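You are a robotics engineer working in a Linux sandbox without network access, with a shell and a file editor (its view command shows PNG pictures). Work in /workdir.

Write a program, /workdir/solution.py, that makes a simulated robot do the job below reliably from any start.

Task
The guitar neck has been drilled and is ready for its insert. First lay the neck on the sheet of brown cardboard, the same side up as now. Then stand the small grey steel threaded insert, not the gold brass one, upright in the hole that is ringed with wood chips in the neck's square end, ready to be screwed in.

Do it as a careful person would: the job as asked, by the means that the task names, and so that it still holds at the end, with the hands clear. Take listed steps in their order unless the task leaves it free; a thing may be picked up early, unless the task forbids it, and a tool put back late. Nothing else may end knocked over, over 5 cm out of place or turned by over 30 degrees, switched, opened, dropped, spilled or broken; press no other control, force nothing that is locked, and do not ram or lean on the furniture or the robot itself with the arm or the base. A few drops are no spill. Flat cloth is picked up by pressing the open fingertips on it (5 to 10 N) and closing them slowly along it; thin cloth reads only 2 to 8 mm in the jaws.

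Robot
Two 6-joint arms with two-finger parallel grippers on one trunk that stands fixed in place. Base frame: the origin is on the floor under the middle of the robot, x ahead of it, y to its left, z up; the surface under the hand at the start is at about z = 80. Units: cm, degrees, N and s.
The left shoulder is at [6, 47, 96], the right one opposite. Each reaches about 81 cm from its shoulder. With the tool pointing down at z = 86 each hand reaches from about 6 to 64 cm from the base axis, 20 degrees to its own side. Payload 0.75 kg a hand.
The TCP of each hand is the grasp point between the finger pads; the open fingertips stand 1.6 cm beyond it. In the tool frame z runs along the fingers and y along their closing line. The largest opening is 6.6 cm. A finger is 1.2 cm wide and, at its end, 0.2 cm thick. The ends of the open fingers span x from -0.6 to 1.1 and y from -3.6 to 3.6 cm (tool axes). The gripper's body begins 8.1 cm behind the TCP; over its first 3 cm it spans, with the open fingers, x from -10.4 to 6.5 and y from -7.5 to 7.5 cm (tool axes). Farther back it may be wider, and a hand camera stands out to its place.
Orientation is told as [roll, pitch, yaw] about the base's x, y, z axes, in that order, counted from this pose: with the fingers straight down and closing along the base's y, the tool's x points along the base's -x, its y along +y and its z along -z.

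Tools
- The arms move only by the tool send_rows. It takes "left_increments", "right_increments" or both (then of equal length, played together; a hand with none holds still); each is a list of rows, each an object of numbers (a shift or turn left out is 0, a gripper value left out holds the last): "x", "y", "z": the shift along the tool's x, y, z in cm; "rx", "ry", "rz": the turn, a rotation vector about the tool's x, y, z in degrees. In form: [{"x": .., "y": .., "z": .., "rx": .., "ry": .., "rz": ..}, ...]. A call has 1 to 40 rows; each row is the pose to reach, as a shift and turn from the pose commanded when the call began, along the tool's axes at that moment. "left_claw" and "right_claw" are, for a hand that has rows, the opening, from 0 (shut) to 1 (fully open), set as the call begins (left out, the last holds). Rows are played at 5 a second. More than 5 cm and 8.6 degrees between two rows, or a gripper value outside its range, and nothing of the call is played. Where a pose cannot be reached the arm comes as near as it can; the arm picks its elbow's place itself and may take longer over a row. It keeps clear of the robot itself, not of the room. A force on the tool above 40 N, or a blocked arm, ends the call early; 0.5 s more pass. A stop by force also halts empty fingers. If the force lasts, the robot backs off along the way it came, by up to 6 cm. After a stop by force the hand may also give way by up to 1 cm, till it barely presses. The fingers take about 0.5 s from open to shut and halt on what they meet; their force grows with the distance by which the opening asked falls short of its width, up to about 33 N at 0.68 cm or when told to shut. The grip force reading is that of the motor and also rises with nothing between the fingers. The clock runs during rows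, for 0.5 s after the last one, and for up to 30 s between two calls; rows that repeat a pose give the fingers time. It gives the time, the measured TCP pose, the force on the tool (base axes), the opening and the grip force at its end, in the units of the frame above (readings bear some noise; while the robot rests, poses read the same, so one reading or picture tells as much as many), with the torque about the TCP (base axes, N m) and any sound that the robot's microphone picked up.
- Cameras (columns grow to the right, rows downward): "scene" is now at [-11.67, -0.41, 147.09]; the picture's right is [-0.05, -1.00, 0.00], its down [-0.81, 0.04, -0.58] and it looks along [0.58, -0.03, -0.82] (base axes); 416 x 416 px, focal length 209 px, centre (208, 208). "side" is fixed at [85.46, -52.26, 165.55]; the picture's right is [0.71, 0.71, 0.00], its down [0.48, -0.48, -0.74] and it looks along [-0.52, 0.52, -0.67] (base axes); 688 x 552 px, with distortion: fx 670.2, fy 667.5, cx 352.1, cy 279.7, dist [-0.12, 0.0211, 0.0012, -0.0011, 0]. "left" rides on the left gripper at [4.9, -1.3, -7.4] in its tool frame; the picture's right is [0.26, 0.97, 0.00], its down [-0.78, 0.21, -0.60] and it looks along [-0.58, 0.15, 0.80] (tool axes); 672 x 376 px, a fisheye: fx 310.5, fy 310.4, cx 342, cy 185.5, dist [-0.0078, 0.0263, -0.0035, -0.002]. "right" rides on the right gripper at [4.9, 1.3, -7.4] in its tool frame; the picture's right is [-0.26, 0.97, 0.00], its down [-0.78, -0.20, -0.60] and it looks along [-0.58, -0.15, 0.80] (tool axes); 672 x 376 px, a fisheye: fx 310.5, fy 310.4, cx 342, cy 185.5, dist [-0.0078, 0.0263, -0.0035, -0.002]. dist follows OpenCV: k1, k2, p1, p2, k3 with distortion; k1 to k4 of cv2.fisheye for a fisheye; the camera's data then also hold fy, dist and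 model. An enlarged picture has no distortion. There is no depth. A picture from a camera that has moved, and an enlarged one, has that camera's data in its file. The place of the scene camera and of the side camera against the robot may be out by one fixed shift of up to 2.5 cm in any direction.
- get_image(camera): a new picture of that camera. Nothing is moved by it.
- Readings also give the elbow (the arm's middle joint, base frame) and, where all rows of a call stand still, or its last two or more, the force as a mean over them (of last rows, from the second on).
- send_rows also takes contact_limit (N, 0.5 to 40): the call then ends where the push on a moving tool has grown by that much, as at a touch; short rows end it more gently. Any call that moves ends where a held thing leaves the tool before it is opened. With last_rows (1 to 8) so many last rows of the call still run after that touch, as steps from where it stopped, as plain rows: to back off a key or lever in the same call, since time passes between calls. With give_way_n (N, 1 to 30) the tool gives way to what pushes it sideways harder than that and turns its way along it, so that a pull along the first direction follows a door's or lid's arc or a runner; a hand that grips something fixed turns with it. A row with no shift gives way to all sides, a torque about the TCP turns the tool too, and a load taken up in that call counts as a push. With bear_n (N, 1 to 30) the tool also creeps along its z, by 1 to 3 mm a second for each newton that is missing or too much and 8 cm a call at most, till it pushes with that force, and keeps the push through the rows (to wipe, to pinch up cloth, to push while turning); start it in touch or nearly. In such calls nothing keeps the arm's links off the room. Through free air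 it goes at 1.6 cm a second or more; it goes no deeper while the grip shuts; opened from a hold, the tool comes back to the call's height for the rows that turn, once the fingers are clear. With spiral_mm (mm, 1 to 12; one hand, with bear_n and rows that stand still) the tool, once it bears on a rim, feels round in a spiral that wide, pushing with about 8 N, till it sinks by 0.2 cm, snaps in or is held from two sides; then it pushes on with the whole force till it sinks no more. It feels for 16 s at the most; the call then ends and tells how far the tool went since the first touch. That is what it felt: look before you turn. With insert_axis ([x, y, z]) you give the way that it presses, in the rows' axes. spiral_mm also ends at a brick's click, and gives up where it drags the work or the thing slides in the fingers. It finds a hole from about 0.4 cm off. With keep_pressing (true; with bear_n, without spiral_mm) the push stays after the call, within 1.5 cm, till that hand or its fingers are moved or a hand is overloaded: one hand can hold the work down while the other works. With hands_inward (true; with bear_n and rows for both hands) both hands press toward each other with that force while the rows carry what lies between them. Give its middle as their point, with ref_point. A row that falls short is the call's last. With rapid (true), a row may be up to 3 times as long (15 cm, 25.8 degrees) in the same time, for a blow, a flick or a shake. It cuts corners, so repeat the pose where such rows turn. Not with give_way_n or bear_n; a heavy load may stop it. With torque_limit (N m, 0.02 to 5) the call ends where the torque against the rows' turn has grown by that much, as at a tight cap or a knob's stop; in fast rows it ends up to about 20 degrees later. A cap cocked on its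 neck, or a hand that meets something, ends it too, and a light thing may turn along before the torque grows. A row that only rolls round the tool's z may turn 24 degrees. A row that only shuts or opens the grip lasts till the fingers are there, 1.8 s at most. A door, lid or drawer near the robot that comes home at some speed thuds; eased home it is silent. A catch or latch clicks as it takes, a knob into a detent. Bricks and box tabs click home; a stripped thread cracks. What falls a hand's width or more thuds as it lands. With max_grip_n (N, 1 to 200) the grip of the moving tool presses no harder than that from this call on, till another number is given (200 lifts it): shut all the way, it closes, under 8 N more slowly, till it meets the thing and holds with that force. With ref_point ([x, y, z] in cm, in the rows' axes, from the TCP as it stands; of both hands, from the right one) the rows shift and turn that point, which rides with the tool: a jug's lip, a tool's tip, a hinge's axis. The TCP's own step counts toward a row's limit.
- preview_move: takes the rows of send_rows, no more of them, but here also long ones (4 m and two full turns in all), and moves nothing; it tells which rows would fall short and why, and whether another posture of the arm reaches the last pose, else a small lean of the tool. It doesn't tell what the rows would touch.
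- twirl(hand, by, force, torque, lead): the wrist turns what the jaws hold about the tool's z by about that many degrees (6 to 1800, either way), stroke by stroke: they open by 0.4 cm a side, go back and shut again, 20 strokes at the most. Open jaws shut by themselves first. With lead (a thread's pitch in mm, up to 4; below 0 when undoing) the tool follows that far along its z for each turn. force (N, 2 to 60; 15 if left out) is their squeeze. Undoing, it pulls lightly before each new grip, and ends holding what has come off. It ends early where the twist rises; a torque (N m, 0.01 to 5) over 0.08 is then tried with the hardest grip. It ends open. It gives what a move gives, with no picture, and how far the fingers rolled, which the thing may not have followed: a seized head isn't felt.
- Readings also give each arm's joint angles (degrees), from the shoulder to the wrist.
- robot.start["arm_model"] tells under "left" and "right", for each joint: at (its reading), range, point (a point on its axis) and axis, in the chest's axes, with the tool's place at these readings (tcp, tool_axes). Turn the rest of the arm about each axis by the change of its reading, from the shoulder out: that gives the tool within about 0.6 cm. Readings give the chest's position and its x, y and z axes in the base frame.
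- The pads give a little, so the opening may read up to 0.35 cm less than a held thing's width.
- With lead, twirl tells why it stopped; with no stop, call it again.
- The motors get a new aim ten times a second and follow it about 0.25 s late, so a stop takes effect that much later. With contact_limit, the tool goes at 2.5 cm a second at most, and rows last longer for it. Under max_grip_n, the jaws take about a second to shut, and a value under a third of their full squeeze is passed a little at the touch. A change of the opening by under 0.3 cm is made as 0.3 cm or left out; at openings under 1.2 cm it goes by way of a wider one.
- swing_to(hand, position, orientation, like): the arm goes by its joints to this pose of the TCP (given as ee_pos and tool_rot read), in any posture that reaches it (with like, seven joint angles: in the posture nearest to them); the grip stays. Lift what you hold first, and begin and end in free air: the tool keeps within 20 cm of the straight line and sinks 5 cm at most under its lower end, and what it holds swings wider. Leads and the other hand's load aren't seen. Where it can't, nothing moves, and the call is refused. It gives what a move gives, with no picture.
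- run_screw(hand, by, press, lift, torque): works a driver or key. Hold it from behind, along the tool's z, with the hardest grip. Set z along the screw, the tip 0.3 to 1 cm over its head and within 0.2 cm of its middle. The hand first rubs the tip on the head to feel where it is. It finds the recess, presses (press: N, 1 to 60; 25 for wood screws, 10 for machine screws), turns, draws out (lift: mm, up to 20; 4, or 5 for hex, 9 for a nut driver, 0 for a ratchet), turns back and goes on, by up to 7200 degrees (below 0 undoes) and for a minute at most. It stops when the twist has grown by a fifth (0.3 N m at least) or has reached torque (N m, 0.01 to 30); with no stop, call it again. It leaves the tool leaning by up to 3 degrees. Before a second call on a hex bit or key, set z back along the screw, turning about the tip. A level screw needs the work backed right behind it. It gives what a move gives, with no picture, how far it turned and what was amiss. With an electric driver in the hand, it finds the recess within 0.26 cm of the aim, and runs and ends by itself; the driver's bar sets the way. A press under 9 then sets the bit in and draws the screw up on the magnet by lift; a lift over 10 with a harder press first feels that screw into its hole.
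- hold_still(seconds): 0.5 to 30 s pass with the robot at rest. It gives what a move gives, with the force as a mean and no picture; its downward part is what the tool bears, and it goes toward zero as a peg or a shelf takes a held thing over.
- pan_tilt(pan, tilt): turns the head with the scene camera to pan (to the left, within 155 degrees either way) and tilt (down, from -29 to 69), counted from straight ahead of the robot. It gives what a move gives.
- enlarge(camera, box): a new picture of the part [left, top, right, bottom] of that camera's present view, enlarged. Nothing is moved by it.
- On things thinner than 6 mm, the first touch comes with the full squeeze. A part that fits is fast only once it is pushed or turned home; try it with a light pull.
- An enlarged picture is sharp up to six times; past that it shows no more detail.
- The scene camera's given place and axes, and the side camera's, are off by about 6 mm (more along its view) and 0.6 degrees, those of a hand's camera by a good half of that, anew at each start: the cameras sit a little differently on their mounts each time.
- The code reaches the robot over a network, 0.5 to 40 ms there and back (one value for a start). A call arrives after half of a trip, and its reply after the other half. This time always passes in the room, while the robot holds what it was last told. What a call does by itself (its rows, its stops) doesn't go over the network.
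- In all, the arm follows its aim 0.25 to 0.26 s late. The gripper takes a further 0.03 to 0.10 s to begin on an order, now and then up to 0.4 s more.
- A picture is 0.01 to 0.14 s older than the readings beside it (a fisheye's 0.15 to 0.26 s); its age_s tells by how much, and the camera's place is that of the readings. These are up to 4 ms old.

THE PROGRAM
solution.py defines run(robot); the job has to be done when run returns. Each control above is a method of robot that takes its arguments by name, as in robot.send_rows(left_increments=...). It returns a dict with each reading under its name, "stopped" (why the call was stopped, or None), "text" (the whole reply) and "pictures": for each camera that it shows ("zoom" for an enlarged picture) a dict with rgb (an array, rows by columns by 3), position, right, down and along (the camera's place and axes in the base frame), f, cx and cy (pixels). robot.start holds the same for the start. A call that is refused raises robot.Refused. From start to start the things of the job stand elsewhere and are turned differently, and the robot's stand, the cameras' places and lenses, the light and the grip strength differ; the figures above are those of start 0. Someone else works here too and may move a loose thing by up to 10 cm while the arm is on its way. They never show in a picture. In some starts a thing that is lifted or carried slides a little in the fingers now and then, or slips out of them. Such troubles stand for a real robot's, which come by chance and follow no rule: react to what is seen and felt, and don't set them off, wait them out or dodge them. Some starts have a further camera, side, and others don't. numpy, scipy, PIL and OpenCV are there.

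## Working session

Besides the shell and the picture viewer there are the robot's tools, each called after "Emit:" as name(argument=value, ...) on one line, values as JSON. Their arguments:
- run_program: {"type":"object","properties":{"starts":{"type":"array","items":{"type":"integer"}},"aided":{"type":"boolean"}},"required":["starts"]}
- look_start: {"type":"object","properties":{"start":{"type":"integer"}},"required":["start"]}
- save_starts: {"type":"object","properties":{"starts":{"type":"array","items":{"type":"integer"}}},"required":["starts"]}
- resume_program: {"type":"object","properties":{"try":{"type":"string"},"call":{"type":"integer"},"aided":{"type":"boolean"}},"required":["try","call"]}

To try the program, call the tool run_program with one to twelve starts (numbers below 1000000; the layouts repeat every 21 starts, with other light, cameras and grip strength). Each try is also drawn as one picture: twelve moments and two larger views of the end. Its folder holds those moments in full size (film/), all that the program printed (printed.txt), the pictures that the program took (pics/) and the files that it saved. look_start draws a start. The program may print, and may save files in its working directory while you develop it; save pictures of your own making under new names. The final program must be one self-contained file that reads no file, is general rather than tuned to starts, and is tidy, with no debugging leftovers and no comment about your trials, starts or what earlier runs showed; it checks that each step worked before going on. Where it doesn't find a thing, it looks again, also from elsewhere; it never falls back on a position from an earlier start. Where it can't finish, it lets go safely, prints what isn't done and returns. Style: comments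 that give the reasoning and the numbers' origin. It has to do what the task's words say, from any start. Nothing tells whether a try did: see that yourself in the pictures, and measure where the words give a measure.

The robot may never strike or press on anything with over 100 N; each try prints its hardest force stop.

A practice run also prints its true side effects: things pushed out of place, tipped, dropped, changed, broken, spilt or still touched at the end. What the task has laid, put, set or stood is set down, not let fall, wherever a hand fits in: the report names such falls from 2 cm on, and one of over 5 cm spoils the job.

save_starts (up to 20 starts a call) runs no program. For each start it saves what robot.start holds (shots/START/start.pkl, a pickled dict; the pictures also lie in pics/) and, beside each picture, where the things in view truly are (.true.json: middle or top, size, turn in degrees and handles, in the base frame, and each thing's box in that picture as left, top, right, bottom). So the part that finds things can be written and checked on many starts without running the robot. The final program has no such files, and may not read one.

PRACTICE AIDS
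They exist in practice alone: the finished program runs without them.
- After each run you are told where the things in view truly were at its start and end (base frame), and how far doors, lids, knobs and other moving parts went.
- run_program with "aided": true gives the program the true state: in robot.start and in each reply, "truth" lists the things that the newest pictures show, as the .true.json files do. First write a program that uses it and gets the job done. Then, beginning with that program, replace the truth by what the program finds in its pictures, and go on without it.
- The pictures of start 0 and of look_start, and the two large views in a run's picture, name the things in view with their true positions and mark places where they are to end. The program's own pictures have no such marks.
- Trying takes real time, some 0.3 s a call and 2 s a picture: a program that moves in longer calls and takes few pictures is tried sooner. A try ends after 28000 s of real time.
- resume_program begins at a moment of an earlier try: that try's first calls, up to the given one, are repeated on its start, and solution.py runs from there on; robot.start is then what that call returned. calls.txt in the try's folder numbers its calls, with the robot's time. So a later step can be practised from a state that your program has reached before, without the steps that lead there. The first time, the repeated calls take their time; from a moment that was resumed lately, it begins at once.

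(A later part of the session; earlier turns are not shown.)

Emit:
run_program(starts=[0], aided=true)

```text
start 0: the program ran to its end; ended at 6 s after 11 calls; force stops 0; side effects: none; picture: runs/003_start0/film.png
truly, at the start (base frame, cm): guitar neck middle [26.2, -9.5, 81.3], turned -92.0 degrees; cardboard sheet middle [58.2, 0.2, 80.2], turned 88.0 degrees; steel threaded insert middle [49.0, -8.6, 81.0], turned 88.0 degrees; neck heel hole top [27.3, 16.8, 80.9], turned -92.0 degrees; brass threaded insert middle [49.2, 1.4, 81.0], turned 88.0 degrees
truly, at the end (base frame, cm): guitar neck middle [26.2, -9.5, 81.3], turned -92.0 degrees; cardboard sheet middle [58.2, 0.2, 80.2], turned 88.0 degrees; steel threaded insert middle [49.0, -8.6, 81.0], turned 88.0 degrees; neck heel hole top [27.3, 16.8, 80.9], turned -92.0 degrees; brass threaded insert middle [49.2, 1.4, 81.0], turned 88.0 degrees; maple offcut middle [87.5, 1.5, 80.9], turned -97.0 degrees; pine block middle [88.5, -13.0, 81.7], turned -85.0 degrees; walnut trial block middle [88.5, 14.0, 81.4], turned -84.0 degrees
t_opening: 6.59
left_grasp_force: 0.0
left_joint angles: [54.7, 11.5, 0.0, 111.3, 0.0, 57.5, 54.7]
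left_elbow: [12.8, 37.3, 124.2]
right_ee_pos: [48.62, -8.76, 84.32]
right_tool_rot: [-0.6, 0.7, -0.2]
right_wrist_force: [-20.7, -17.6, -0.7]
right_moment: [0.22, -0.14, -0.05]
right_opening: 6.59
right_grasp_force: 0.1
right_joint angles: [41.9, 54.6, 0.0, 43.5, 0.1, 82.9, 42.0]
right_elbow: [26.8, -28.41, 108.51]
chest position: [0.01, -0.0, 96.0]
chest axes: [[1.0, 0.0, 0.0], [0.0, 1.0, 0.0], [0.0, 0.0, 1.0]]
head pan, tilt: [-2.6, 54.6]
--- rows
time_s: 3.9
left_ee_pos: [27.31, 16.87, 87.94]
left_tool_rot: [0.3, 0.2, 0.1]
left_wrist_force: [0.6, 0.0, 6.5]
left_moment: [0.31, 0.23, -0.04]
left_opening: 6.59
left_grasp_force: 0.0
left_joint angles: [54.7, 11.6, 0.0, 111.3, 0.0, 57.5, 54.7]
left_elbow: [12.8, 37.3, 124.2]
right_ee_pos: [48.85, -5.46, 84.14]
right_tool_rot: [-0.5, 0.7, 0.0]
right_wrist_force: [-9.0, -9.7, 1.2]
right_moment: [0.2, -0.19, 0.08]
right_opening: 6.59
right_grasp_force: 0.2
right_joint angles: [44.1, 68.7, 0.0, 16.1, 0.1, 96.2, 44.0]
right_elbow: [27.6, -26.11, 101.41]
right hand out of reach, approached as far as the arm can: row 2 (row 2: joint 2 at its end (1 is at the shoulder); short by 0.6 cm and 0.0 degrees)
right joints allow a turn about the tool's z of: [130.0, -220.0]
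chest position: [0.01, -0.0, 96.0]
chest axes: [[1.0, 0.0, 0.0], [0.0, 1.0, 0.0], [0.0, 0.0, 1.0]]
head pan, tilt: [-2.6, 54.6]
dict_keys([])
--- hold
time_s: 5.5
left_ee_pos: [27.31, 16.87, 87.9]
left_tool_rot: [0.3, 0.2, 0.0]
left_wrist_force: [0.3, -0.4, 5.8]
left_mean force: [0.44, 0.51, 5.69]
left_moment: [0.28, 0.13, -0.02]
left_opening: 6.59
left_grasp_force: 0.0
left_joint angles: [54.7, 11.6, 0.0, 111.4, 0.0, 57.5, 54.7]
left_elbow: [12.8, 37.3, 124.2]
right_ee_pos: [48.87, -5.42, 84.14]
right_tool_rot: [-0.5, 0.6, 0.0]
right_wrist_force: [-5.9, -7.9, 2.8]
right_mean force: [-7.57, -7.71, 2.27]
right_moment: [0.29, -0.24, 0.07]
right_opening: 6.59
right_grasp_force: 0.1
right_joint angles: [44.1, 69.5, 0.0, 14.3, 0.1, 97.0, 44.1]
right_elbow: [27.7, -26.01, 100.92]
chest position: [0.01, -0.0, 96.0]
chest axes: [[1.0, 0.0, 0.0], [0.0, 1.0, 0.0], [0.0, 0.0, 1.0]]
head pan, tilt: [-2.6, 54.6]
--- prev
right hand would fall short: row 1 (row 1: joint 2 at its end (1 is at the shoulder); short by 29.8 cm and 0.0 degrees; no clear posture reaches the last pose from here)
dict_keys(['stopped', 'text', 'right hand would fall short', 'truth', 'pictures'])
```

```bash
cd /workdir; ls -R runs/003_start0 | head -60; cat runs/003_start0/calls.txt; grep -v -E "^(chest|head|left_(mom|open|grasp|elbow)|right_(mom|open|grasp|elbow))" runs/003_start0/printed.txt | head -50 | cut -c1-700
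```

```text
runs/003_start0:
calls.txt
film
film.png
pics
printed.txt
solution.py

runs/003_start0/film:
00_0s.png
01_0s.png
02_0s.png
03_5s.png
04_5s.png
05_5s.png
06_5s.png
07_5s.png
08_5s.png
09_6s.png
10_6s.png
11_6s.png

runs/003_start0/pics:
000_left.json
000_left.png
000_right.json
000_right.png
000_scene.json
000_scene.png
000_side.json
000_side.png
001_zoom.json
001_zoom.png
003_left.json
003_left.png
004_zoom.json
004_zoom.png
006_right.json
006_right.png
007_zoom.json
007_zoom.png
009_zoom.json
009_zoom.png
1 0.1 s enlarge
2 1.4 s swing_to
3 1.4 s get_image
4 1.4 s enlarge
5 2.9 s swing_to
6 2.9 s get_image
7 3.0 s enlarge
8 3.9 s send_rows
9 4.0 s enlarge
10 5.5 s hold_still
11 5.5 s preview_move
{'guitar neck': {'name': 'guitar neck', 'centre': [26.2, -9.5, 81.3], 'size': [64.1, 7.4, 2.7], 'yaw': -92.0, 'tilt': 0, 'foot_top_z': [80.0, 82.7]}, 'cardboard sheet': {'name': 'cardboard sheet', 'centre': [58.2, 0.2, 80.2], 'size': [78.0, 35.0, 0.4], 'yaw': 88.0, 'tilt': 0, 'foot_top_z': [80.0, 80.4]}, 'steel threaded insert': {'name': 'steel threaded insert', 'centre': [49.0, -8.6, 81.0], 'size': [1.2, 1.2, 1.3], 'yaw': 88.0, 'tilt': 0, 'foot_top_z': [80.4, 81.7]}, 'neck heel hole': {'name': 'neck heel hole', 'top': [27.3, 16.8, 80.9], 'size': [1.1, 1.1], 'yaw': -92.0}, 'brass threaded insert': {'name': 'brass threaded insert', 'centre': [49.2, 1.4, 81.0], 'size': [1.2, 1.2, 1.3], 'yaw': 
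--- enl
1.98 times; it has an f, cx and cy of its own
dict_keys(['stopped', 'text', '1.98 times; it has an f, cx and cy of its own', 'truth', 'pictures']) {'position': array([-11.67,  -0.41, 147.09]), 'right': array([-0.0451, -0.999 ,  0.    ]), 'down': array([-0.8145,  0.0368, -0.579 ]), 'along': array([ 0.5784, -0.0261, -0.8153]), 'f': 414.2, 'cx': 154.5, 'cy': 194.1, 'age_s': 0.095} (416, 416, 3)
--- swing
time_s: 1.4
left_ee_pos: [27.38, 16.83, 88.04]
left_tool_rot: [0.2, 0.1, 0.1]
left_wrist_force: [1.1, -1.1, 6.4]
left_joint angles: [54.7, 11.5, 0.0, 111.1, 0.0, 57.7, 54.7]
right_ee_pos: [33.52, -11.37, 97.81]
right_tool_rot: [-0.5, 0.3, 0.1]
right_wrist_force: [2.1, 2.5, 2.3]
right_joint angles: [52.3, 19.3, 0.0, 79.4, 0.0, 81.9, 52.2]
{'position': array([22.52, 15.57, 95.41]), 'right': array([-0.2578,  0.9662,  0.006 ]), 'down': array([0.7767, 0.2035, 0.5962]), 'along': array([ 0.5748,  0.1584, -0.8028]), 'f': 1333.4, 'cx': 321.8, 'cy': 338.2, 'age_s': 0.174} (672, 672, 3)
--- swing
time_s: 2.9
left_ee_pos: [27.32, 16.86, 87.97]
left_tool_rot: [0.3, 0.1, 0.1]
left_wrist_force: [0.7, -0.7, 6.2]
left_joint angles: [54.7, 11.5, 0.0, 111.3, 0.0, 57.5, 54.7]
right_ee_pos: [48.62, -8.76, 84.32]
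right_tool_rot: [-0.6, 0.7, -0.2]
right_wrist_force: [-20.7, -17.6, -0.7]
right_joint angles: [41.9, 54.6, 0.0, 43.5, 0.1, 82.9, 42.0]
--- rows
time_s: 3.9
left_ee_pos: [27.31, 16.87, 87.94]
left_tool_rot: [0.3, 0.2, 0.1]
left_wrist_force: [0.6, 0.0, 6.5]
left_joint angles: [54.7, 11.6, 0.0, 111.3, 0.0, 57.5, 54.7]
right_ee_pos: [48.85, -5.46, 84.14]
right_tool_rot: [-0.5, 0.7, 0.0]
right_wrist_force: [-9.0, -9.7, 1.2]
right_joint angles: [44.1, 68.7, 0.0, 16.1, 0.1, 96.2, 44.0]
right hand out of reach, approached as far as the arm can: row 2 (row 2: joint 2 at its end (1 is at the shoulder); short by 0.6 cm and 0.0 degrees)
right joints allow a turn about the tool's z of: [130.0, -220.0]
dict_keys([])
--- hold
time_s: 5.5
left_ee_pos: [27.31, 16.87, 87.9]
left_tool_rot: [0.3, 0.2, 0.0]
left_wrist_force: [0.3, -0.4, 5.8]
left_mean force: [0.44, 0.51, 5.69]
left_joint angles: [54.7, 11.6, 0.0, 111.4, 0.0, 57.5, 54.7]
right_ee_pos: [48.87, -5.42, 84.14]
right_tool_rot: [-0.5, 0.6, 0.0]
right_wrist_force: [-5.9, -7.9, 2.8]
right_mean force: [-7.57, -7.71, 2.27]
right_joint angles: [44.1, 69.5, 0.0, 14.3, 0.1, 97.0, 44.1]
```

View /workdir/runs/003_start0/film.png

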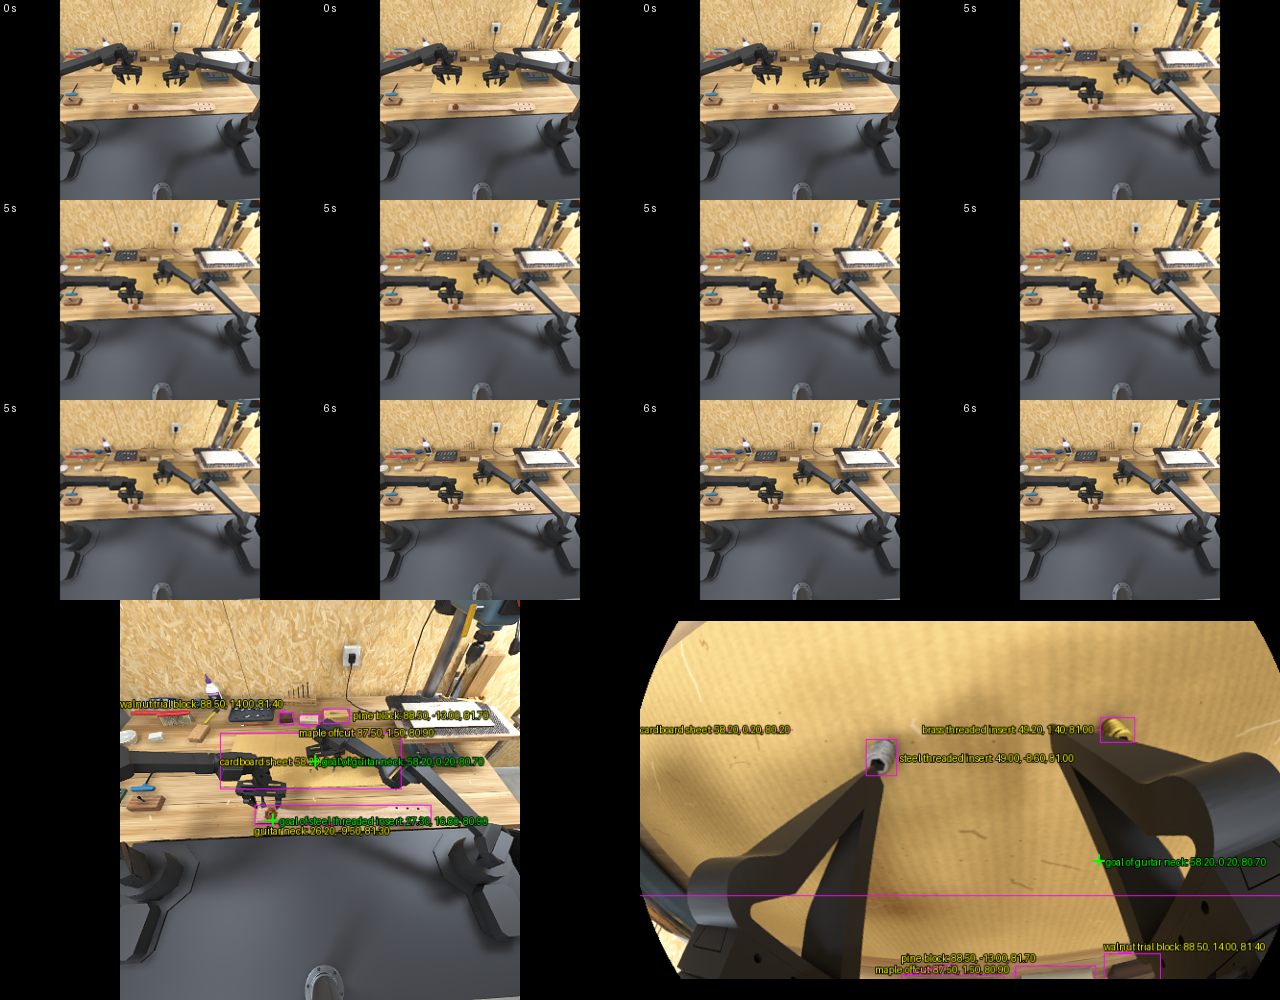

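```bash
cd /workdir; python3 -c "
import cv2,numpy as np
d='runs/003_start0/pics/'
a=[cv2.imread(d+n+'.png') for n in ['004_zoom','007_zoom']]
b=[cv2.imread(d+n+'.png') for n in ['003_left','006_right']]
cv2.imwrite('v/m.png',np.vstack([np.hstack(a),np.hstack(b)]))
"
```

```text
(no output)
```

View /workdir/v/m.png

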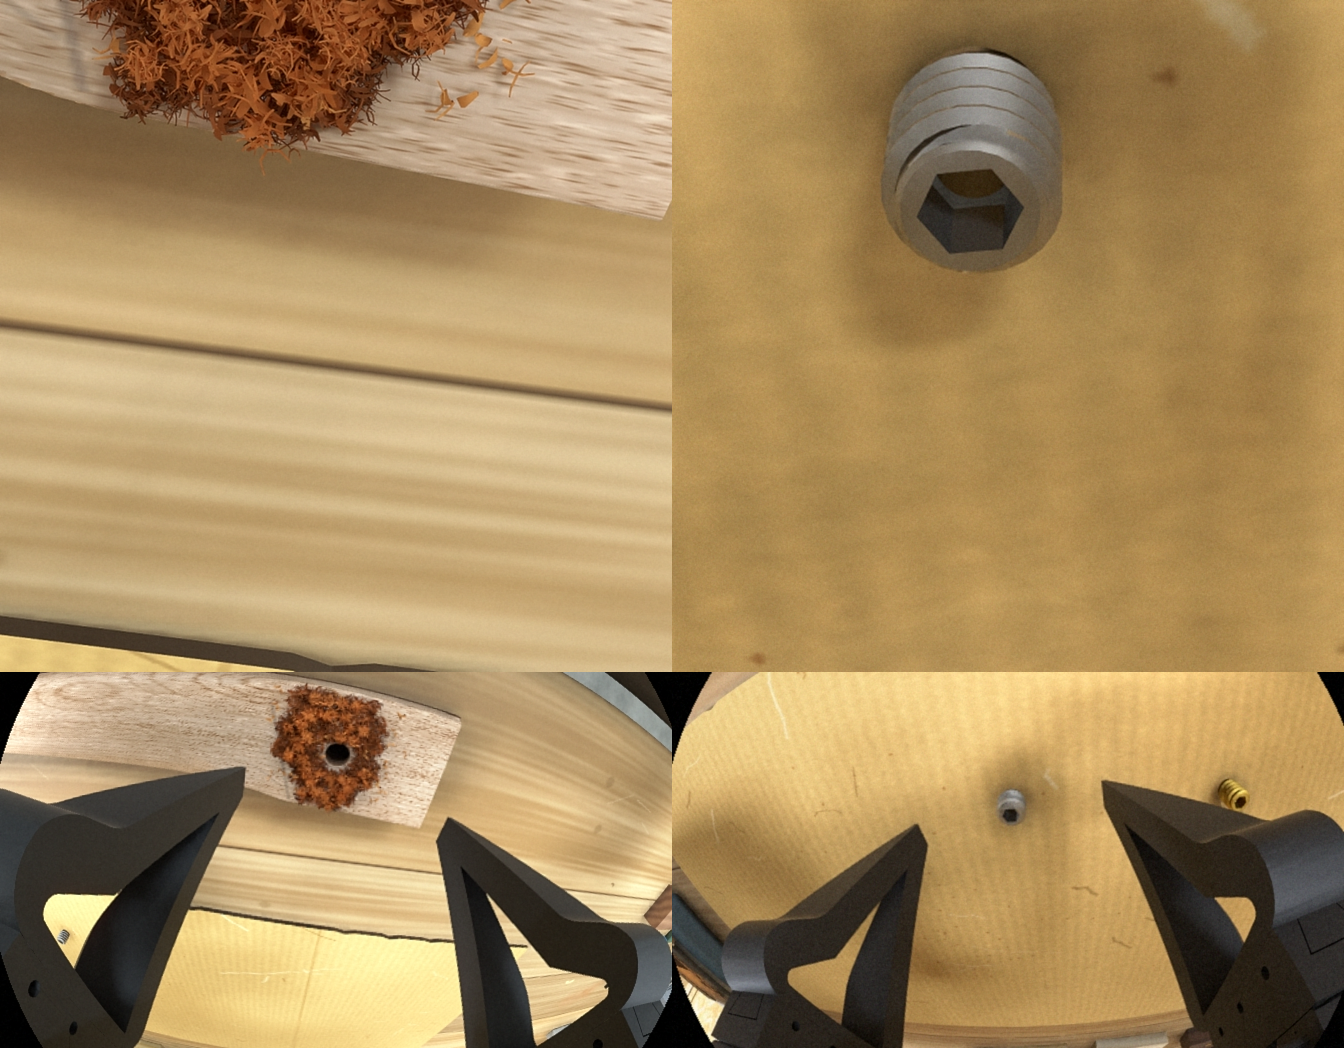

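```bash
cd /workdir; mkdir -p dev; cat > dev/base.py <<'EOF'
import numpy as np, cv2, pickle
from scipy.spatial.transform import Rotation as Rot
DOWN=np.diag([-1.,1.,-1.])
def rot_of(rpy): return Rot.from_euler('xyz',rpy,degrees=True).as_matrix()@DOWN
def rpy_of(R): return Rot.from_matrix(R@DOWN.T).as_euler('xyz',degrees=True)
def turn(v): return Rot.from_rotvec(np.radians(v)).as_matrix()
def rotvec(R): return np.degrees(Rot.from_matrix(R).as_rotvec())
def unit(v): v=np.asarray(v,float); return v/np.linalg.norm(v,axis=-1,keepdims=True)
def tool(azim,lean):
    "tool leaning so that the fingers point toward azimuth azim; camera underneath"
    return turn([0,0,azim])@turn([0,-lean,0])@DOWN
class Cam:
    def __init__(s,p):
        s.rgb=p.get('rgb'); s.pos=np.array(p['position'],float)
        u,_,vt=np.linalg.svd(np.array([p['right'],p['down'],p['along']],float).T); s.R=u@vt
        s.f=np.array([p['f'],p.get('fy',p['f'])]); s.c=np.array([p['cx'],p['cy']])
        s.model=p.get('model'); s.dist=np.array(p.get('dist',[0,0,0,0]),float)
    def pix(s,q):
        q=np.asarray(q,float); r=np.hypot(q[...,0],q[...,1])+1e-12
        if s.model=='fisheye':
            t=np.arctan2(r,q[...,2]); k=s.dist
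            g=t*(1+k[0]*t**2+k[1]*t**4+k[2]*t**6+k[3]*t**8)/r
            return q[...,:2]*g[...,None]*s.f+s.c
        xy=q[...,:2]/np.maximum(q[...,2:],1e-6)
        if s.model=='radial':
            k=s.dist; x,y=xy[...,0],xy[...,1]; r2=x*x+y*y; g=1+k[0]*r2+k[1]*r2**2+k[4]*r2**3
            xy=np.stack([x*g+2*k[2]*x*y+k[3]*(r2+2*x*x),y*g+k[2]*(r2+2*y*y)+2*k[3]*x*y],-1)
        return xy*s.f+s.c
    def project(s,P): return s.pix((np.asarray(P,float)-s.pos)@s.R)
    def dirs(s,uv):
        xy=(np.asarray(uv,float)-s.c)/s.f
        if s.model=='fisheye':
            d=np.hypot(xy[...,0],xy[...,1])+1e-12; t=d.copy(); k=s.dist
            for _ in range(8): t=d/(1+k[0]*t**2+k[1]*t**4+k[2]*t**6+k[3]*t**8)
            return np.concatenate([xy*(np.sin(t)/d)[...,None],np.cos(t)[...,None]],-1)
        return unit(np.concatenate([xy,np.ones_like(xy[...,:1])],-1))
    def ray(s,uv): return s.dirs(uv)@s.R.T
    def on_plane(s,uv,z):
        d=s.ray(uv); return s.pos+d*((z-s.pos[2])/d[...,2:])
def pose(r,h): return np.array(r[h+'_ee_pos']),rot_of(r[h+'_tool_rot'])
def truth(r): return {t['name']:t for t in r['truth']}
class Dev:
    def __init__(s,robot):
        s.robot=robot; s.r=robot.start; s.cmd={h:pose(s.r,h) for h in('left','right')}; s.log=[]
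    def swing(s,h,p,R):
        s.r=s.robot.swing_to(hand=h,position=[float(x) for x in p],orientation=[float(x) for x in rpy_of(R)]); s.cmd[h]=(np.array(p,float),R); s.say('swing',h)
    def move(s,h,p,R=None,step=2.5,hold=1,claw=None,**kw):
        p0,R0=s.cmd[h]; R=R0 if R is None else R; p=np.array(p,float)
        d=R0.T@(p-p0); w=rotvec(R0.T@R); n=int(max(1,np.ceil(np.linalg.norm(d)/step),np.ceil(np.linalg.norm(w)/7)))
        rows=[dict(zip(['x','y','z','rx','ry','rz'],[float(v) for v in np.r_[d,w]*min(1,(i+1)/n)])) for i in range(n+hold)]
        kw[h+'_increments']=rows
        if claw is not None: kw[h+'_claw']=claw
        s.r=s.robot.send_rows(**kw); s.cmd[h]=(p,R); s.say('move',h)
    def say(s,tag,h):
        p,R=pose(s.r,h); c,Rc=s.cmd[h]
        print(tag,h,'t',s.r['time_s'],'p',p,'err',np.round(p-c,2),np.round(rotvec(R@Rc.T),1),'F',s.r[h+'_wrist_force'],'op',s.r[h+'_opening'],s.r[h+'_grasp_force'],s.r['stopped'] or '',[ (k,v) for k,v in s.r.items() if 'reach' in k])
    def pic(s,c,box=None,tag=''):
        r=s.robot.get_image(camera=c) if box is None else s.robot.enlarge(camera=c,box=[int(b) for b in box])
        p=r['pictures'][c if box is None else 'zoom']
        s.log.append(dict(tag=tag,cam=c,box=box,pic=p,r={k:v for k,v in s.r.items() if k!='pictures'},own={k:v for k,v in r.items() if k!='pictures'})); return Cam(p)
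    def save(s): pickle.dump(s.log,open('log.pkl','wb'))
EOF
cat > dev/e1.py <<'EOF'
def run(robot):
    D=Dev(robot); T=truth(robot.start); s=np.array(T['steel threaded insert']['centre']); b=np.array(T['brass threaded insert']['centre'])
    c=Cam(robot.start['pictures']['side']); u=c.project(pose(D.r,'right')[0]+[0,0,8]); D.pic('side',[u[0]-110,u[1]-110,u[0]+110,u[1]+110],'grip')
    D.swing('right',[30,-40,105],tool(0,0)); D.swing('left',[30,45,105],tool(0,0))
    c=D.pic('scene',tag='map')
    for P in [(48,-15),(48,5),(48,25),(32,-15),(32,5),(32,25)]:
        u=c.project([*P,80]); D.pic('scene',[u[0]-36,u[1]-36,u[0]+36,u[1]+36],'map')
    c=Cam(robot.start['pictures']['side'])
    for P in [(48,5),(42,20)]:
        u=c.project([*P,80]); D.pic('side',[u[0]-120,u[1]-96,u[0]+120,u[1]+96],'sidemap')
    R=tool(-45,15); p=np.array([41,8,92.])
    D.swing('left',p,R); D.pic('left',tag='h')
    for d in [(3,0,0),(0,0,0),(-3,0,0),(0,0,0),(0,3,0),(0,0,0),(0,-3,0),(0,0,0),(0,0,4),(0,0,0),(0,0,-4),(0,0,0),(0,15,0),(8,20,0)]:
        D.move('left',p+d,hold=2); D.pic('left',tag='h')
    for az,l in [(-45,0),(-45,30),(-45,45),(0,0),(-90,30),(-90,0)]:
        D.move('left',p+[0,4,0],tool(az,l),hold=2); D.pic('left',tag='h')
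    D.swing('right',[38,-12,98],tool(90,45)); D.pic('right',tag='other')
    D.move('left',[38,18,98],tool(0,0)); D.pic('right',tag='other'); D.pic('left',tag='h')
    D.save()
EOF
cat dev/base.py dev/e1.py > solution.py
```

```text
(no output)
```

Emit:
run_program(starts=[3], aided=true)

```text
start 3: the program crashed; ended at 0 s after 1 calls; force stops 0; side effects: none; picture: runs/004_start3/film.png
truly, at the start (base frame, cm): guitar neck middle [31.5, -18.4, 81.3], turned -90.0 degrees; cardboard sheet middle [55.5, 5.5, 80.2], turned 90.0 degrees; steel threaded insert middle [46.5, -3.5, 81.0], turned 90.0 degrees; neck heel hole top [31.5, 8.0, 80.9], turned -90.0 degrees; brass threaded insert middle [46.5, 6.5, 81.0], turned 90.0 degrees; right bench drawer middle [42.2, -13.0, 67.8], slid to 0.0 (shut 0.0, open 34.0)
truly, at the end (base frame, cm): guitar neck middle [31.5, -18.4, 81.3], turned -90.0 degrees; cardboard sheet middle [55.5, 5.5, 80.2], turned 90.0 degrees; steel threaded insert middle [46.5, -3.5, 81.0], turned 90.0 degrees; neck heel hole top [31.5, 8.0, 80.9], turned -90.0 degrees; brass threaded insert middle [46.5, 6.5, 81.0], turned 90.0 degrees; right bench drawer middle [42.2, -13.0, 67.8], slid to 0.0 (shut 0.0, open 34.0)
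truly, parts that move: right bench drawer slides from 0 (shut) to 340 (open) mm: 0 at the start, 0 to 0 on the way, 0 at the end
Traceback (most recent call last):
  File "solution.py", line 64, in run
    c=Cam(robot.start['pictures']['side']); u=c.project(pose(D.r,'right')[0]+[0,0,8]); D.pic('side',[u[0]-110,u[1]-110,u[0]+110,u[1]+110],'grip')
                                                                                       ~~~~~^^^^^^^^^^^^^^^^^^^^^^^^^^^^^^^^^^^^^^^^^^^^^^^^^^^^^
  File "solution.py", line 58, in pic
    r=s.robot.get_image(camera=c) if box is None else s.robot.enlarge(camera=c,box=[int(b) for b in box])
                                                      ~~~~~~~~~~~~~~~^^^^^^^^^^^^^^^^^^^^^^^^^^^^^^^^^^^^
Refused: -52 is not a number from 0 to 552
```

```bash
cd /workdir; python3 - <<'EOF'
s=open('dev/base.py').read()
s=s.replace("""        r=s.robot.get_image(camera=c) if box""","""        if box is not None:
            H,W=s.robot.start['pictures'][c]['rgb'].shape[:2] if c in s.robot.start['pictures'] else {'left':(376,672),'right':(376,672),'scene':(416,416),'side':(552,688)}[c]
            box=np.array(box,float); box[::2]+=max(0,-box[0])-max(0,box[2]-W); box[1::2]+=max(0,-box[1])-max(0,box[3]-H)
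        r=s.robot.get_image(camera=c) if box""")
open('dev/base.py','w').write(s)
EOF
cat dev/base.py dev/e1.py > solution.py
```

```text
(no output)
```

Emit:
run_program(starts=[3], aided=true)

```text
start 3: the program ran to its end; ended at 45 s after 59 calls; force stops 0; side effects: none; picture: runs/005_start3/film.png
truly, at the start (base frame, cm): guitar neck middle [31.5, -18.4, 81.3], turned -90.0 degrees; cardboard sheet middle [55.5, 5.5, 80.2], turned 90.0 degrees; steel threaded insert middle [46.5, -3.5, 81.0], turned 90.0 degrees; neck heel hole top [31.5, 8.0, 80.9], turned -90.0 degrees; brass threaded insert middle [46.5, 6.5, 81.0], turned 90.0 degrees; right bench drawer middle [42.2, -13.0, 67.8], slid to 0.0 (shut 0.0, open 34.0)
truly, at the end (base frame, cm): guitar neck middle [31.5, -18.4, 81.3], turned -90.0 degrees; cardboard sheet middle [55.5, 5.5, 80.2], turned 90.0 degrees; steel threaded insert middle [46.5, -3.5, 81.0], turned 90.0 degrees; neck heel hole top [31.5, 8.0, 80.9], turned -90.0 degrees; brass threaded insert middle [46.5, 6.5, 81.0], turned 90.0 degrees
truly, parts that move: right bench drawer slides from 0 (shut) to 340 (open) mm: 0 at the start, 0 to 0 on the way, 0 at the end; drill press table slides from 0 (shut) to 40 (open) mm: 0 at the start, 0 to 0 on the way, 0 at the end; drill chuck turns from 0 (shut) to 360 (open) degrees: 0 at the start, 0 to 0 on the way, 0 at the end; drill press switch turns from -25 (shut) to 25 (open) degrees: -25 at the start, -25 to -25 on the way, -25 at the end; quill lock lever turns from 0 (shut) to 70 (open) degrees: 70 at the start, 70 to 70 on the way, 70 at the end; drill quill slides from 0 (shut) to 60 (open) mm: 0 at the start, 0 to 0 on the way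, 0 at the end; left bench drawer slides from 0 (shut) to 340 (open) mm: 0 at the start, 0 to 0 on the way, 0 at the end; vise jaw slides from 0 (shut) to 90 (open) mm: 80 at the start, 80 to 80 on the way, 80 at the end
 err [-0.36  0.17 -0.75] [ 1.   0.6 -0.1] F [-14.4, 13.6, -2.6] op 6.6 0.0  []
move left t 7.8 p [40.95  8.35 89.66] err [-0.05  0.35 -2.34] [2.2 1.8 0.1] F [14.2, -16.5, -2.6] op 6.6 0.1  []
move left t 9.1 p [37.87  8.27 89.86] err [-0.13  0.27 -2.14] [2.1 1.7 0.1] F [13.4, -15.2, -1.0] op 6.6 0.1  []
move left t 10.5 p [40.62  8.15 91.27] err [-0.38  0.15 -0.73] [ 0.8  0.4 -0. ] F [-12.0, 13.0, -3.0] op 6.6 0.2  []
move left t 11.8 p [40.68 11.03 89.87] err [-0.32  0.03 -2.13] [ 2.   1.7 -0.1] F [12.3, -15.1, -1.8] op 6.6 0.0  []
move left t 13.2 p [40.85  8.32 91.3 ] err [-0.15  0.32 -0.7 ] [0.7 0.6 0.1] F [-10.0, 13.8, -1.2] op 6.6 0.1  []
move left t 14.5 p [40.86  5.36 91.25] err [-0.14  0.36 -0.75] [0.8 0.6 0.1] F [-12.2, 16.6, -2.0] op 6.6 0.1  []
move left t 15.8 p [40.72  8.15 89.65] err [-0.28  0.15 -2.35] [ 2.3  1.7 -0. ] F [13.9, -16.7, -1.8] op 6.6 0.1  []
move left t 17.2 p [40.73  8.22 93.25] err [-0.27  0.22 -2.75] [2.5 1.9 0.1] F [-1.7, 0.0, -8.9] op 6.6 0.1  []
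move left t 18.5 p [40.81  8.04 91.43] err [-0.19  0.04 -0.57] [ 0.7  0.4 -0.1] F [3.4, -4.9, 5.0] op 6.6 0.1  []
move left t 19.9 p [40.85  7.99 87.75] err [-0.15 -0.01 -0.25] [ 0.4  0.3 -0.2] F [2.3, -3.1, 6.1] op 6.6 0.0  []
move left t 21.2 p [40.56  8.46 89.17] err [-0.44  0.46 -2.83] [2.5 2.  0.1] F [-0.5, -0.1, -7.4] op 6.6 0.0  []
move left t 23.3 p [40.7  23.02 90.49] err [-0.3   0.02 -1.51] [ 1.3  1.8 -0.1] F [12.6, -10.3, -1.3] op 6.6 0.1  []
move left t 25.1 p [48.56 28.11 91.39] err [-0.44  0.11 -0.61] [ 0.6  0.7 -0. ] F [-14.9, 4.9, -0.9] op 6.6 0.1  []
move left t 27.6 p [40.77 12.3  91.25] err [-0.23  0.3  -0.75] [ 0.8  0.6 -0. ] F [-11.2, 11.1, -1.8] op 6.6 0.2  []
move left t 29.5 p [40.85 12.25 90.06] err [-0.15  0.25 -1.94] [ 1.7  1.7 -0.1] F [13.1, -11.9, -2.0] op 6.6 0.1  []
move left t 31.1 p [40.85 12.27 90.12] err [-0.15  0.27 -1.88] [1.7 1.7 0.1] F [10.9, -9.9, -3.5] op 6.6 0.0  []
move left t 33.8 p [40.68 12.16 91.37] err [-0.32  0.16 -0.63] [ 0.8  0.6 -0.4] F [-11.7, 10.5, -1.2] op 6.6 0.0  []
move left t 37.5 p [40.92 12.01 90.57] err [-0.08  0.01 -1.43] [ 1.3  0.9 -0.1] F [9.8, -7.7, -1.7] op 6.6 0.0  []
move left t 39.5 p [40.9  12.31 91.37] err [-0.1   0.31 -0.63] [0.7 0.8 0.1] F [-13.8, 15.3, -2.5] op 6.6 0.0  []
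swing right t 41.5 p [ 37.65 -12.42  97.31] err [-0.35 -0.42 -0.69] [-0.9  1.  -0. ] F [-11.8, -9.7, -1.4] op 6.6 0.1  []
move left t 44.9 p [37.94 17.93 96.3 ] err [-0.06 -0.07 -1.7 ] [ 1.4  1.7 -0.3] F [7.8, -8.2, -2.4] op 6.6 0.1  []
```

```bash
cd /workdir; ls runs/005_start3; python3 - <<'EOF'
import pickle,cv2,numpy as np
L=pickle.load(open('runs/005_start3/log.pkl','rb'))
g=lambda t:[l['pic']['rgb'][:,:,::-1] for l in L if l['tag']==t]
m=g('map'); o=g('other'); s=g('sidemap'); gr=g('grip')
r=lambda im,h:cv2.resize(im,(im.shape[1]*h//im.shape[0],h))
def row(a,W=1400):
    x=np.hstack(a); return np.pad(x,((0,0),(0,max(0,W-x.shape[1])),(0,0)))[:,:W]
cv2.imwrite('v/m.png',np.vstack([row([m[0],m[2],m[5]]),row(o),row([r(gr[0],500),r(s[0],500)])]))
EOF
```

```text
calls.txt
film
film.png
log.pkl
pics
printed.txt
solution.py
```

View /workdir/v/m.png

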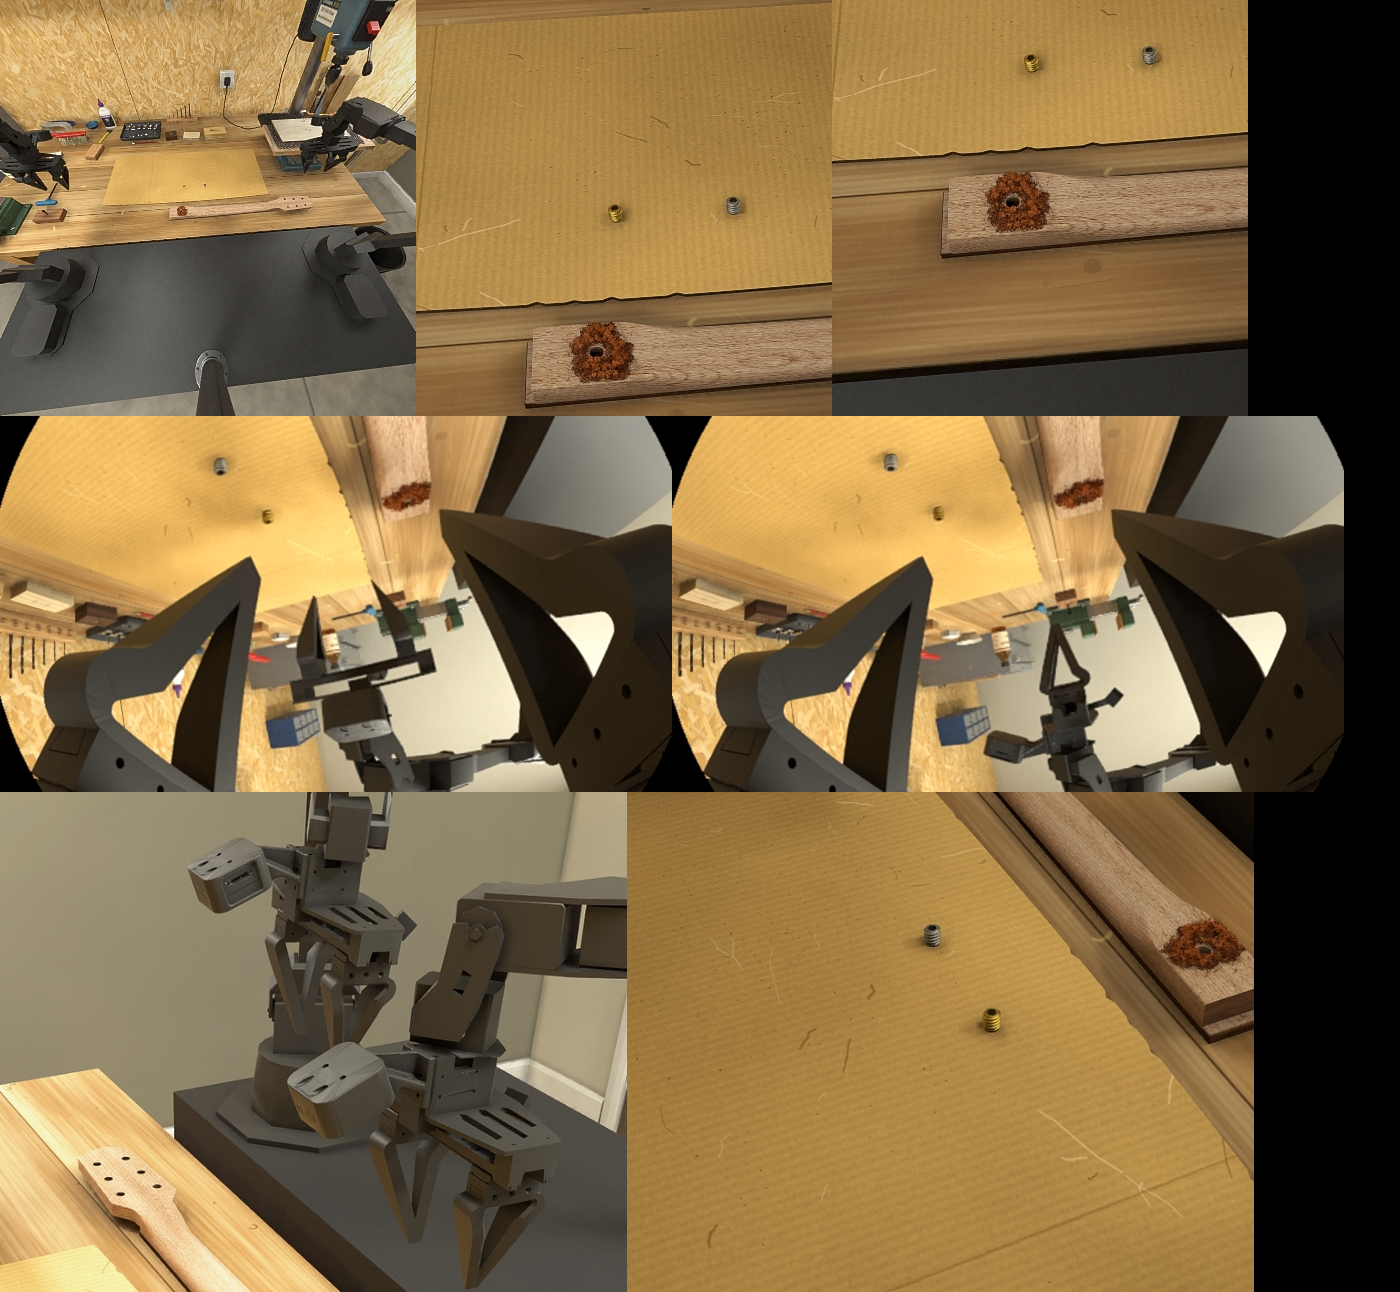

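```bash
cd /workdir; cat >> dev/base.py <<'EOF'
class Kin:
    def __init__(s,start,h):
        m=start['arm_model'][h]; k=[0,1,3,4,5,6]; o=np.array(start['chest position'])
        s.at=np.array(m['at'])[k]; s.pt=np.array(m['point'])[k]+o; s.ax=unit(np.array(m['axis'])[k]); s.rng=np.array(m['range'])[k]
        s.p=np.array(m['tcp'])+o; u,_,vt=np.linalg.svd(np.array(m['tool_axes']).T); s.R=u@vt
    def fk(s,q):
        R=np.eye(3); t=np.zeros(3); A=[]; P=[]
        for a,p,d in zip(s.ax,s.pt,q-s.at):
            A.append(R@a); P.append(R@p+t); Q=turn(a*d); t=t+R@(p-Q@p); R=R@Q
        p=R@s.p+t; A=np.array(A); J=np.vstack([np.radians(np.cross(A,p-np.array(P))).T,A.T])
        return p,R@s.R,J
    def ik(s,p,R,q):
        q=np.array(q,float)
        for _ in range(60):
            p1,R1,J=s.fk(q); e=np.r_[p-p1,rotvec(R@R1.T)]
            if np.abs(e).max()<1e-4: break
            d=np.linalg.solve(J.T@J+1e-6*np.eye(6),J.T@e); q+=d*min(1,15/np.abs(d).max())
        return q
def joints(r,h): return np.array(r[h+'_joint angles'])[[0,1,3,4,5,6]]
EOF
cat > dev/a1.py <<'EOF'
import sys; sys.path.insert(0,'dev'); from base import *
np.set_printoptions(precision=2,suppress=True,linewidth=200)
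L=pickle.load(open('runs/005_start3/log.pkl','rb')); S=pickle.load(open('shots/3/start.pkl','rb')); K=Kin(S,'left')
R=tool(-45,15); p=np.array([41,8,92.]); C=[(p,R)]
for d in [(3,0,0),(0,0,0),(-3,0,0),(0,0,0),(0,3,0),(0,0,0),(0,-3,0),(0,0,0),(0,0,4),(0,0,0),(0,0,-4),(0,0,0),(0,15,0),(8,20,0)]: C.append((p+d,R))
for az,l in [(-45,0),(-45,30),(-45,45),(0,0),(-90,30),(-90,0)]: C.append((p+[0,4,0],tool(az,l)))
C.append((np.array([38,18,98.]),tool(0,0)))
prev=None
for l,c in zip([l for l in L if l['tag']=='h'],C):
    q=joints(l['r'],'left'); qm=K.ik(*pose(l['r'],'left'),q); qc=K.ik(*c,q)
    print(q,'ik-q',qm-q,'lag',q-qc,'dcmd',np.round(qc-prev,1) if prev is not None else ''); prev=qc
print([k for k in L[-1]['own']])
EOF
python3 dev/a1.py
```

```text
[48.3 26.5 81.9 -1.2 58.2  3.8] ik-q [ 0.    0.07 -0.09  0.06  0.   -0.03] lag [-0.12  0.2   0.84 -0.16  0.49 -0.02] dcmd 
[46.1 30.6 75.1 -0.6 60.4  1.1] ik-q [-0.03  0.07 -0.07  0.02  0.05 -0.01] lag [ 0.29  0.28  0.76 -0.36  0.01  0.24] dcmd [-2.6  4.  -6.7  0.8  2.7 -3. ]
[48.3 28.8 81.1 -1.1 57.9  3.8] ik-q [-0.05  0.1  -0.12 -0.06  0.11 -0.06] lag [-0.12  2.5   0.04 -0.06  0.19 -0.02] dcmd [ 2.6 -4.   6.7 -0.8 -2.7  3. ]
[51.2 25.2 86.9 -2.  55.8  7.2] ik-q [-0.02 -0.04 -0.05  0.06  0.06 -0.11] lag [-0.06  2.5  -0.03 -0.05  0.28  0.09] dcmd [ 2.8 -3.6  5.9 -0.9 -2.2  3.3]
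[48.7 26.6 81.9 -1.4 57.5  4.2] ik-q [ 0.04 -0.   -0.02  0.    0.02  0.04] lag [ 0.28  0.3   0.84 -0.36 -0.21  0.38] dcmd [-2.8  3.6 -5.9  0.9  2.2 -3.3]
[46.2 24.7 87.6 -0.6 55.4  1.4] ik-q [ 0.01 -0.    0.    0.07 -0.05 -0.06] lag [ 0.31  2.48 -0.1  -0.32  0.27  0.42] dcmd [-2.5 -4.1  6.6  0.8 -2.6 -2.8]
[48.4 26.6 81.8 -1.1 57.6  3.9] ik-q [-0.07  0.02 -0.02 -0.   -0.02 -0.02] lag [-0.02  0.3   0.74 -0.06 -0.11  0.08] dcmd [ 2.5  4.1 -6.6 -0.8  2.6  2.8]
[50.6 31.1 74.4 -1.7 60.7  6.3] ik-q [ 0.03  0.02 -0.12 -0.08  0.04 -0.01] lag [-0.12  0.29  0.9  -0.01 -0.12 -0.01] dcmd [ 2.3  4.5 -7.6 -0.6  3.1  2.5]
[48.6 28.8 81.1 -1.3 57.9  4.1] ik-q [ 0.04  0.1  -0.11 -0.05  0.11  0.04] lag [ 0.18  2.5   0.04 -0.26  0.19  0.28] dcmd [-2.3 -4.5  7.6  0.6 -3.1 -2.5]
[48.6 26.9 77.2 -1.3 64.2  4. ] ik-q [-0.02 -0.03 -0.06  0.04 -0.02  0.01] lag [ 0.18  2.56  0.82 -0.32 -0.16  0.31] dcmd [ 0.  -2.  -4.7  0.1  6.6 -0.1]
[48.6 26.8 81.2 -1.2 57.8  3.9] ik-q [ 0.01  0.03 -0.   -0.02  0.06  0.01] lag [ 0.18  0.5   0.14 -0.16  0.09  0.08] dcmd [ 0.   2.   4.7 -0.1 -6.6  0.1]
[48.6 29.3 84.6 -1.2 51.6  4. ] ik-q [-0.03  0.07 -0.12  0.    0.13 -0.03] lag [ 0.18  0.23  0.03 -0.07  0.16  0.03] dcmd [-0.   2.8  3.5 -0.1 -6.3  0.1]
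[48.5 28.8 82.  -1.3 57.4  4.1] ik-q [ 0.04  0.04  0.02 -0.03  0.04  0.04] lag [ 0.08  2.5   0.94 -0.26 -0.31  0.28] dcmd [ 0.  -2.8 -3.5  0.1  6.3 -0.1]
[ 33.3  10.9 107.7   3.7  49.1 -14. ] ik-q [-0.02  0.03 -0.05  0.1  -0.06  0.03] lag [ 0.32  1.94  0.11 -0.39  0.22  0.36] dcmd [-15.4 -17.3  26.5   5.1  -8.8 -18.2]
[ 21.5  17.4  96.4   7.1  53.6 -27.2] ik-q [ 0.01 -0.03 -0.01 -0.07 -0.04  0.11] lag [ 0.19  0.15  0.93 -0.29 -0.17  0.2 ] dcmd [-11.7   8.3 -12.1   3.3   4.9 -13. ]
[45.  30.7 73.9 -0.1 76.5  0. ] ik-q [-0.03  0.04 -0.14  0.    0.04 -0.05] lag [ 0.01  0.28  1.06 -0.1  -0.29  0.05] dcmd [ 23.7  13.2 -22.6  -7.4  23.   27.3]
[ 44.9  16.4 104.4   0.2  31.6  -0.4] ik-q [-0.03  0.02 -0.1   0.01  0.13 -0.03] lag [-0.09  2.14  0.18  0.19  0.03 -0.34] dcmd [ -0.  -16.2  31.4   0.  -45.2  -0. ]
[ 44.9  12.9 116.5   0.3   8.1  -0.3] ik-q [-0.01  0.07 -0.   -0.27 -0.12  0.22] lag [-0.09  1.97  0.09  0.26  0.39 -0.21] dcmd [ -0.   -3.3  12.2   0.  -23.9  -0. ]
[45.2 30.7 73.6 -0.1 76.7 44.8] ik-q [-0.03  0.03 -0.05 -0.01  0.05 -0.05] lag [ 0.22  0.3   0.73 -0.14 -0.07 -0.13] dcmd [ -0.   19.5 -43.5  -0.   69.1  45. ]
[ 35.8  21.8  95.1  31.1  50.4 -71.5] ik-q [ 0.02 -0.01 -0.04 -0.11  0.07  0.05] lag [ 0.24  1.67 -0.05 -0.54 -0.36  0.31] dcmd [  -9.4  -10.3   22.3   31.6  -26.  -116.7]
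[ 44.8  30.8  73.4   0.   76.8 -45.2] ik-q [ 0.    0.1  -0.15  0.04  0.14  0.05] lag [-0.2   0.38  0.57  0.03  0.02 -0.16] dcmd [  9.4  10.3 -22.3 -31.7  26.   26.8]
[42.3 17.5 85.2  0.1 79.6 41.9] ik-q [-0.05  0.   -0.07  0.03  0.01 -0.04] lag [ 0.13  2.14  0.25  0.07 -0.12 -0.22] dcmd [ -2.8 -15.1  12.1   0.1   2.9  87.2]
['stopped', 'text', 'taken', 'truth']
```

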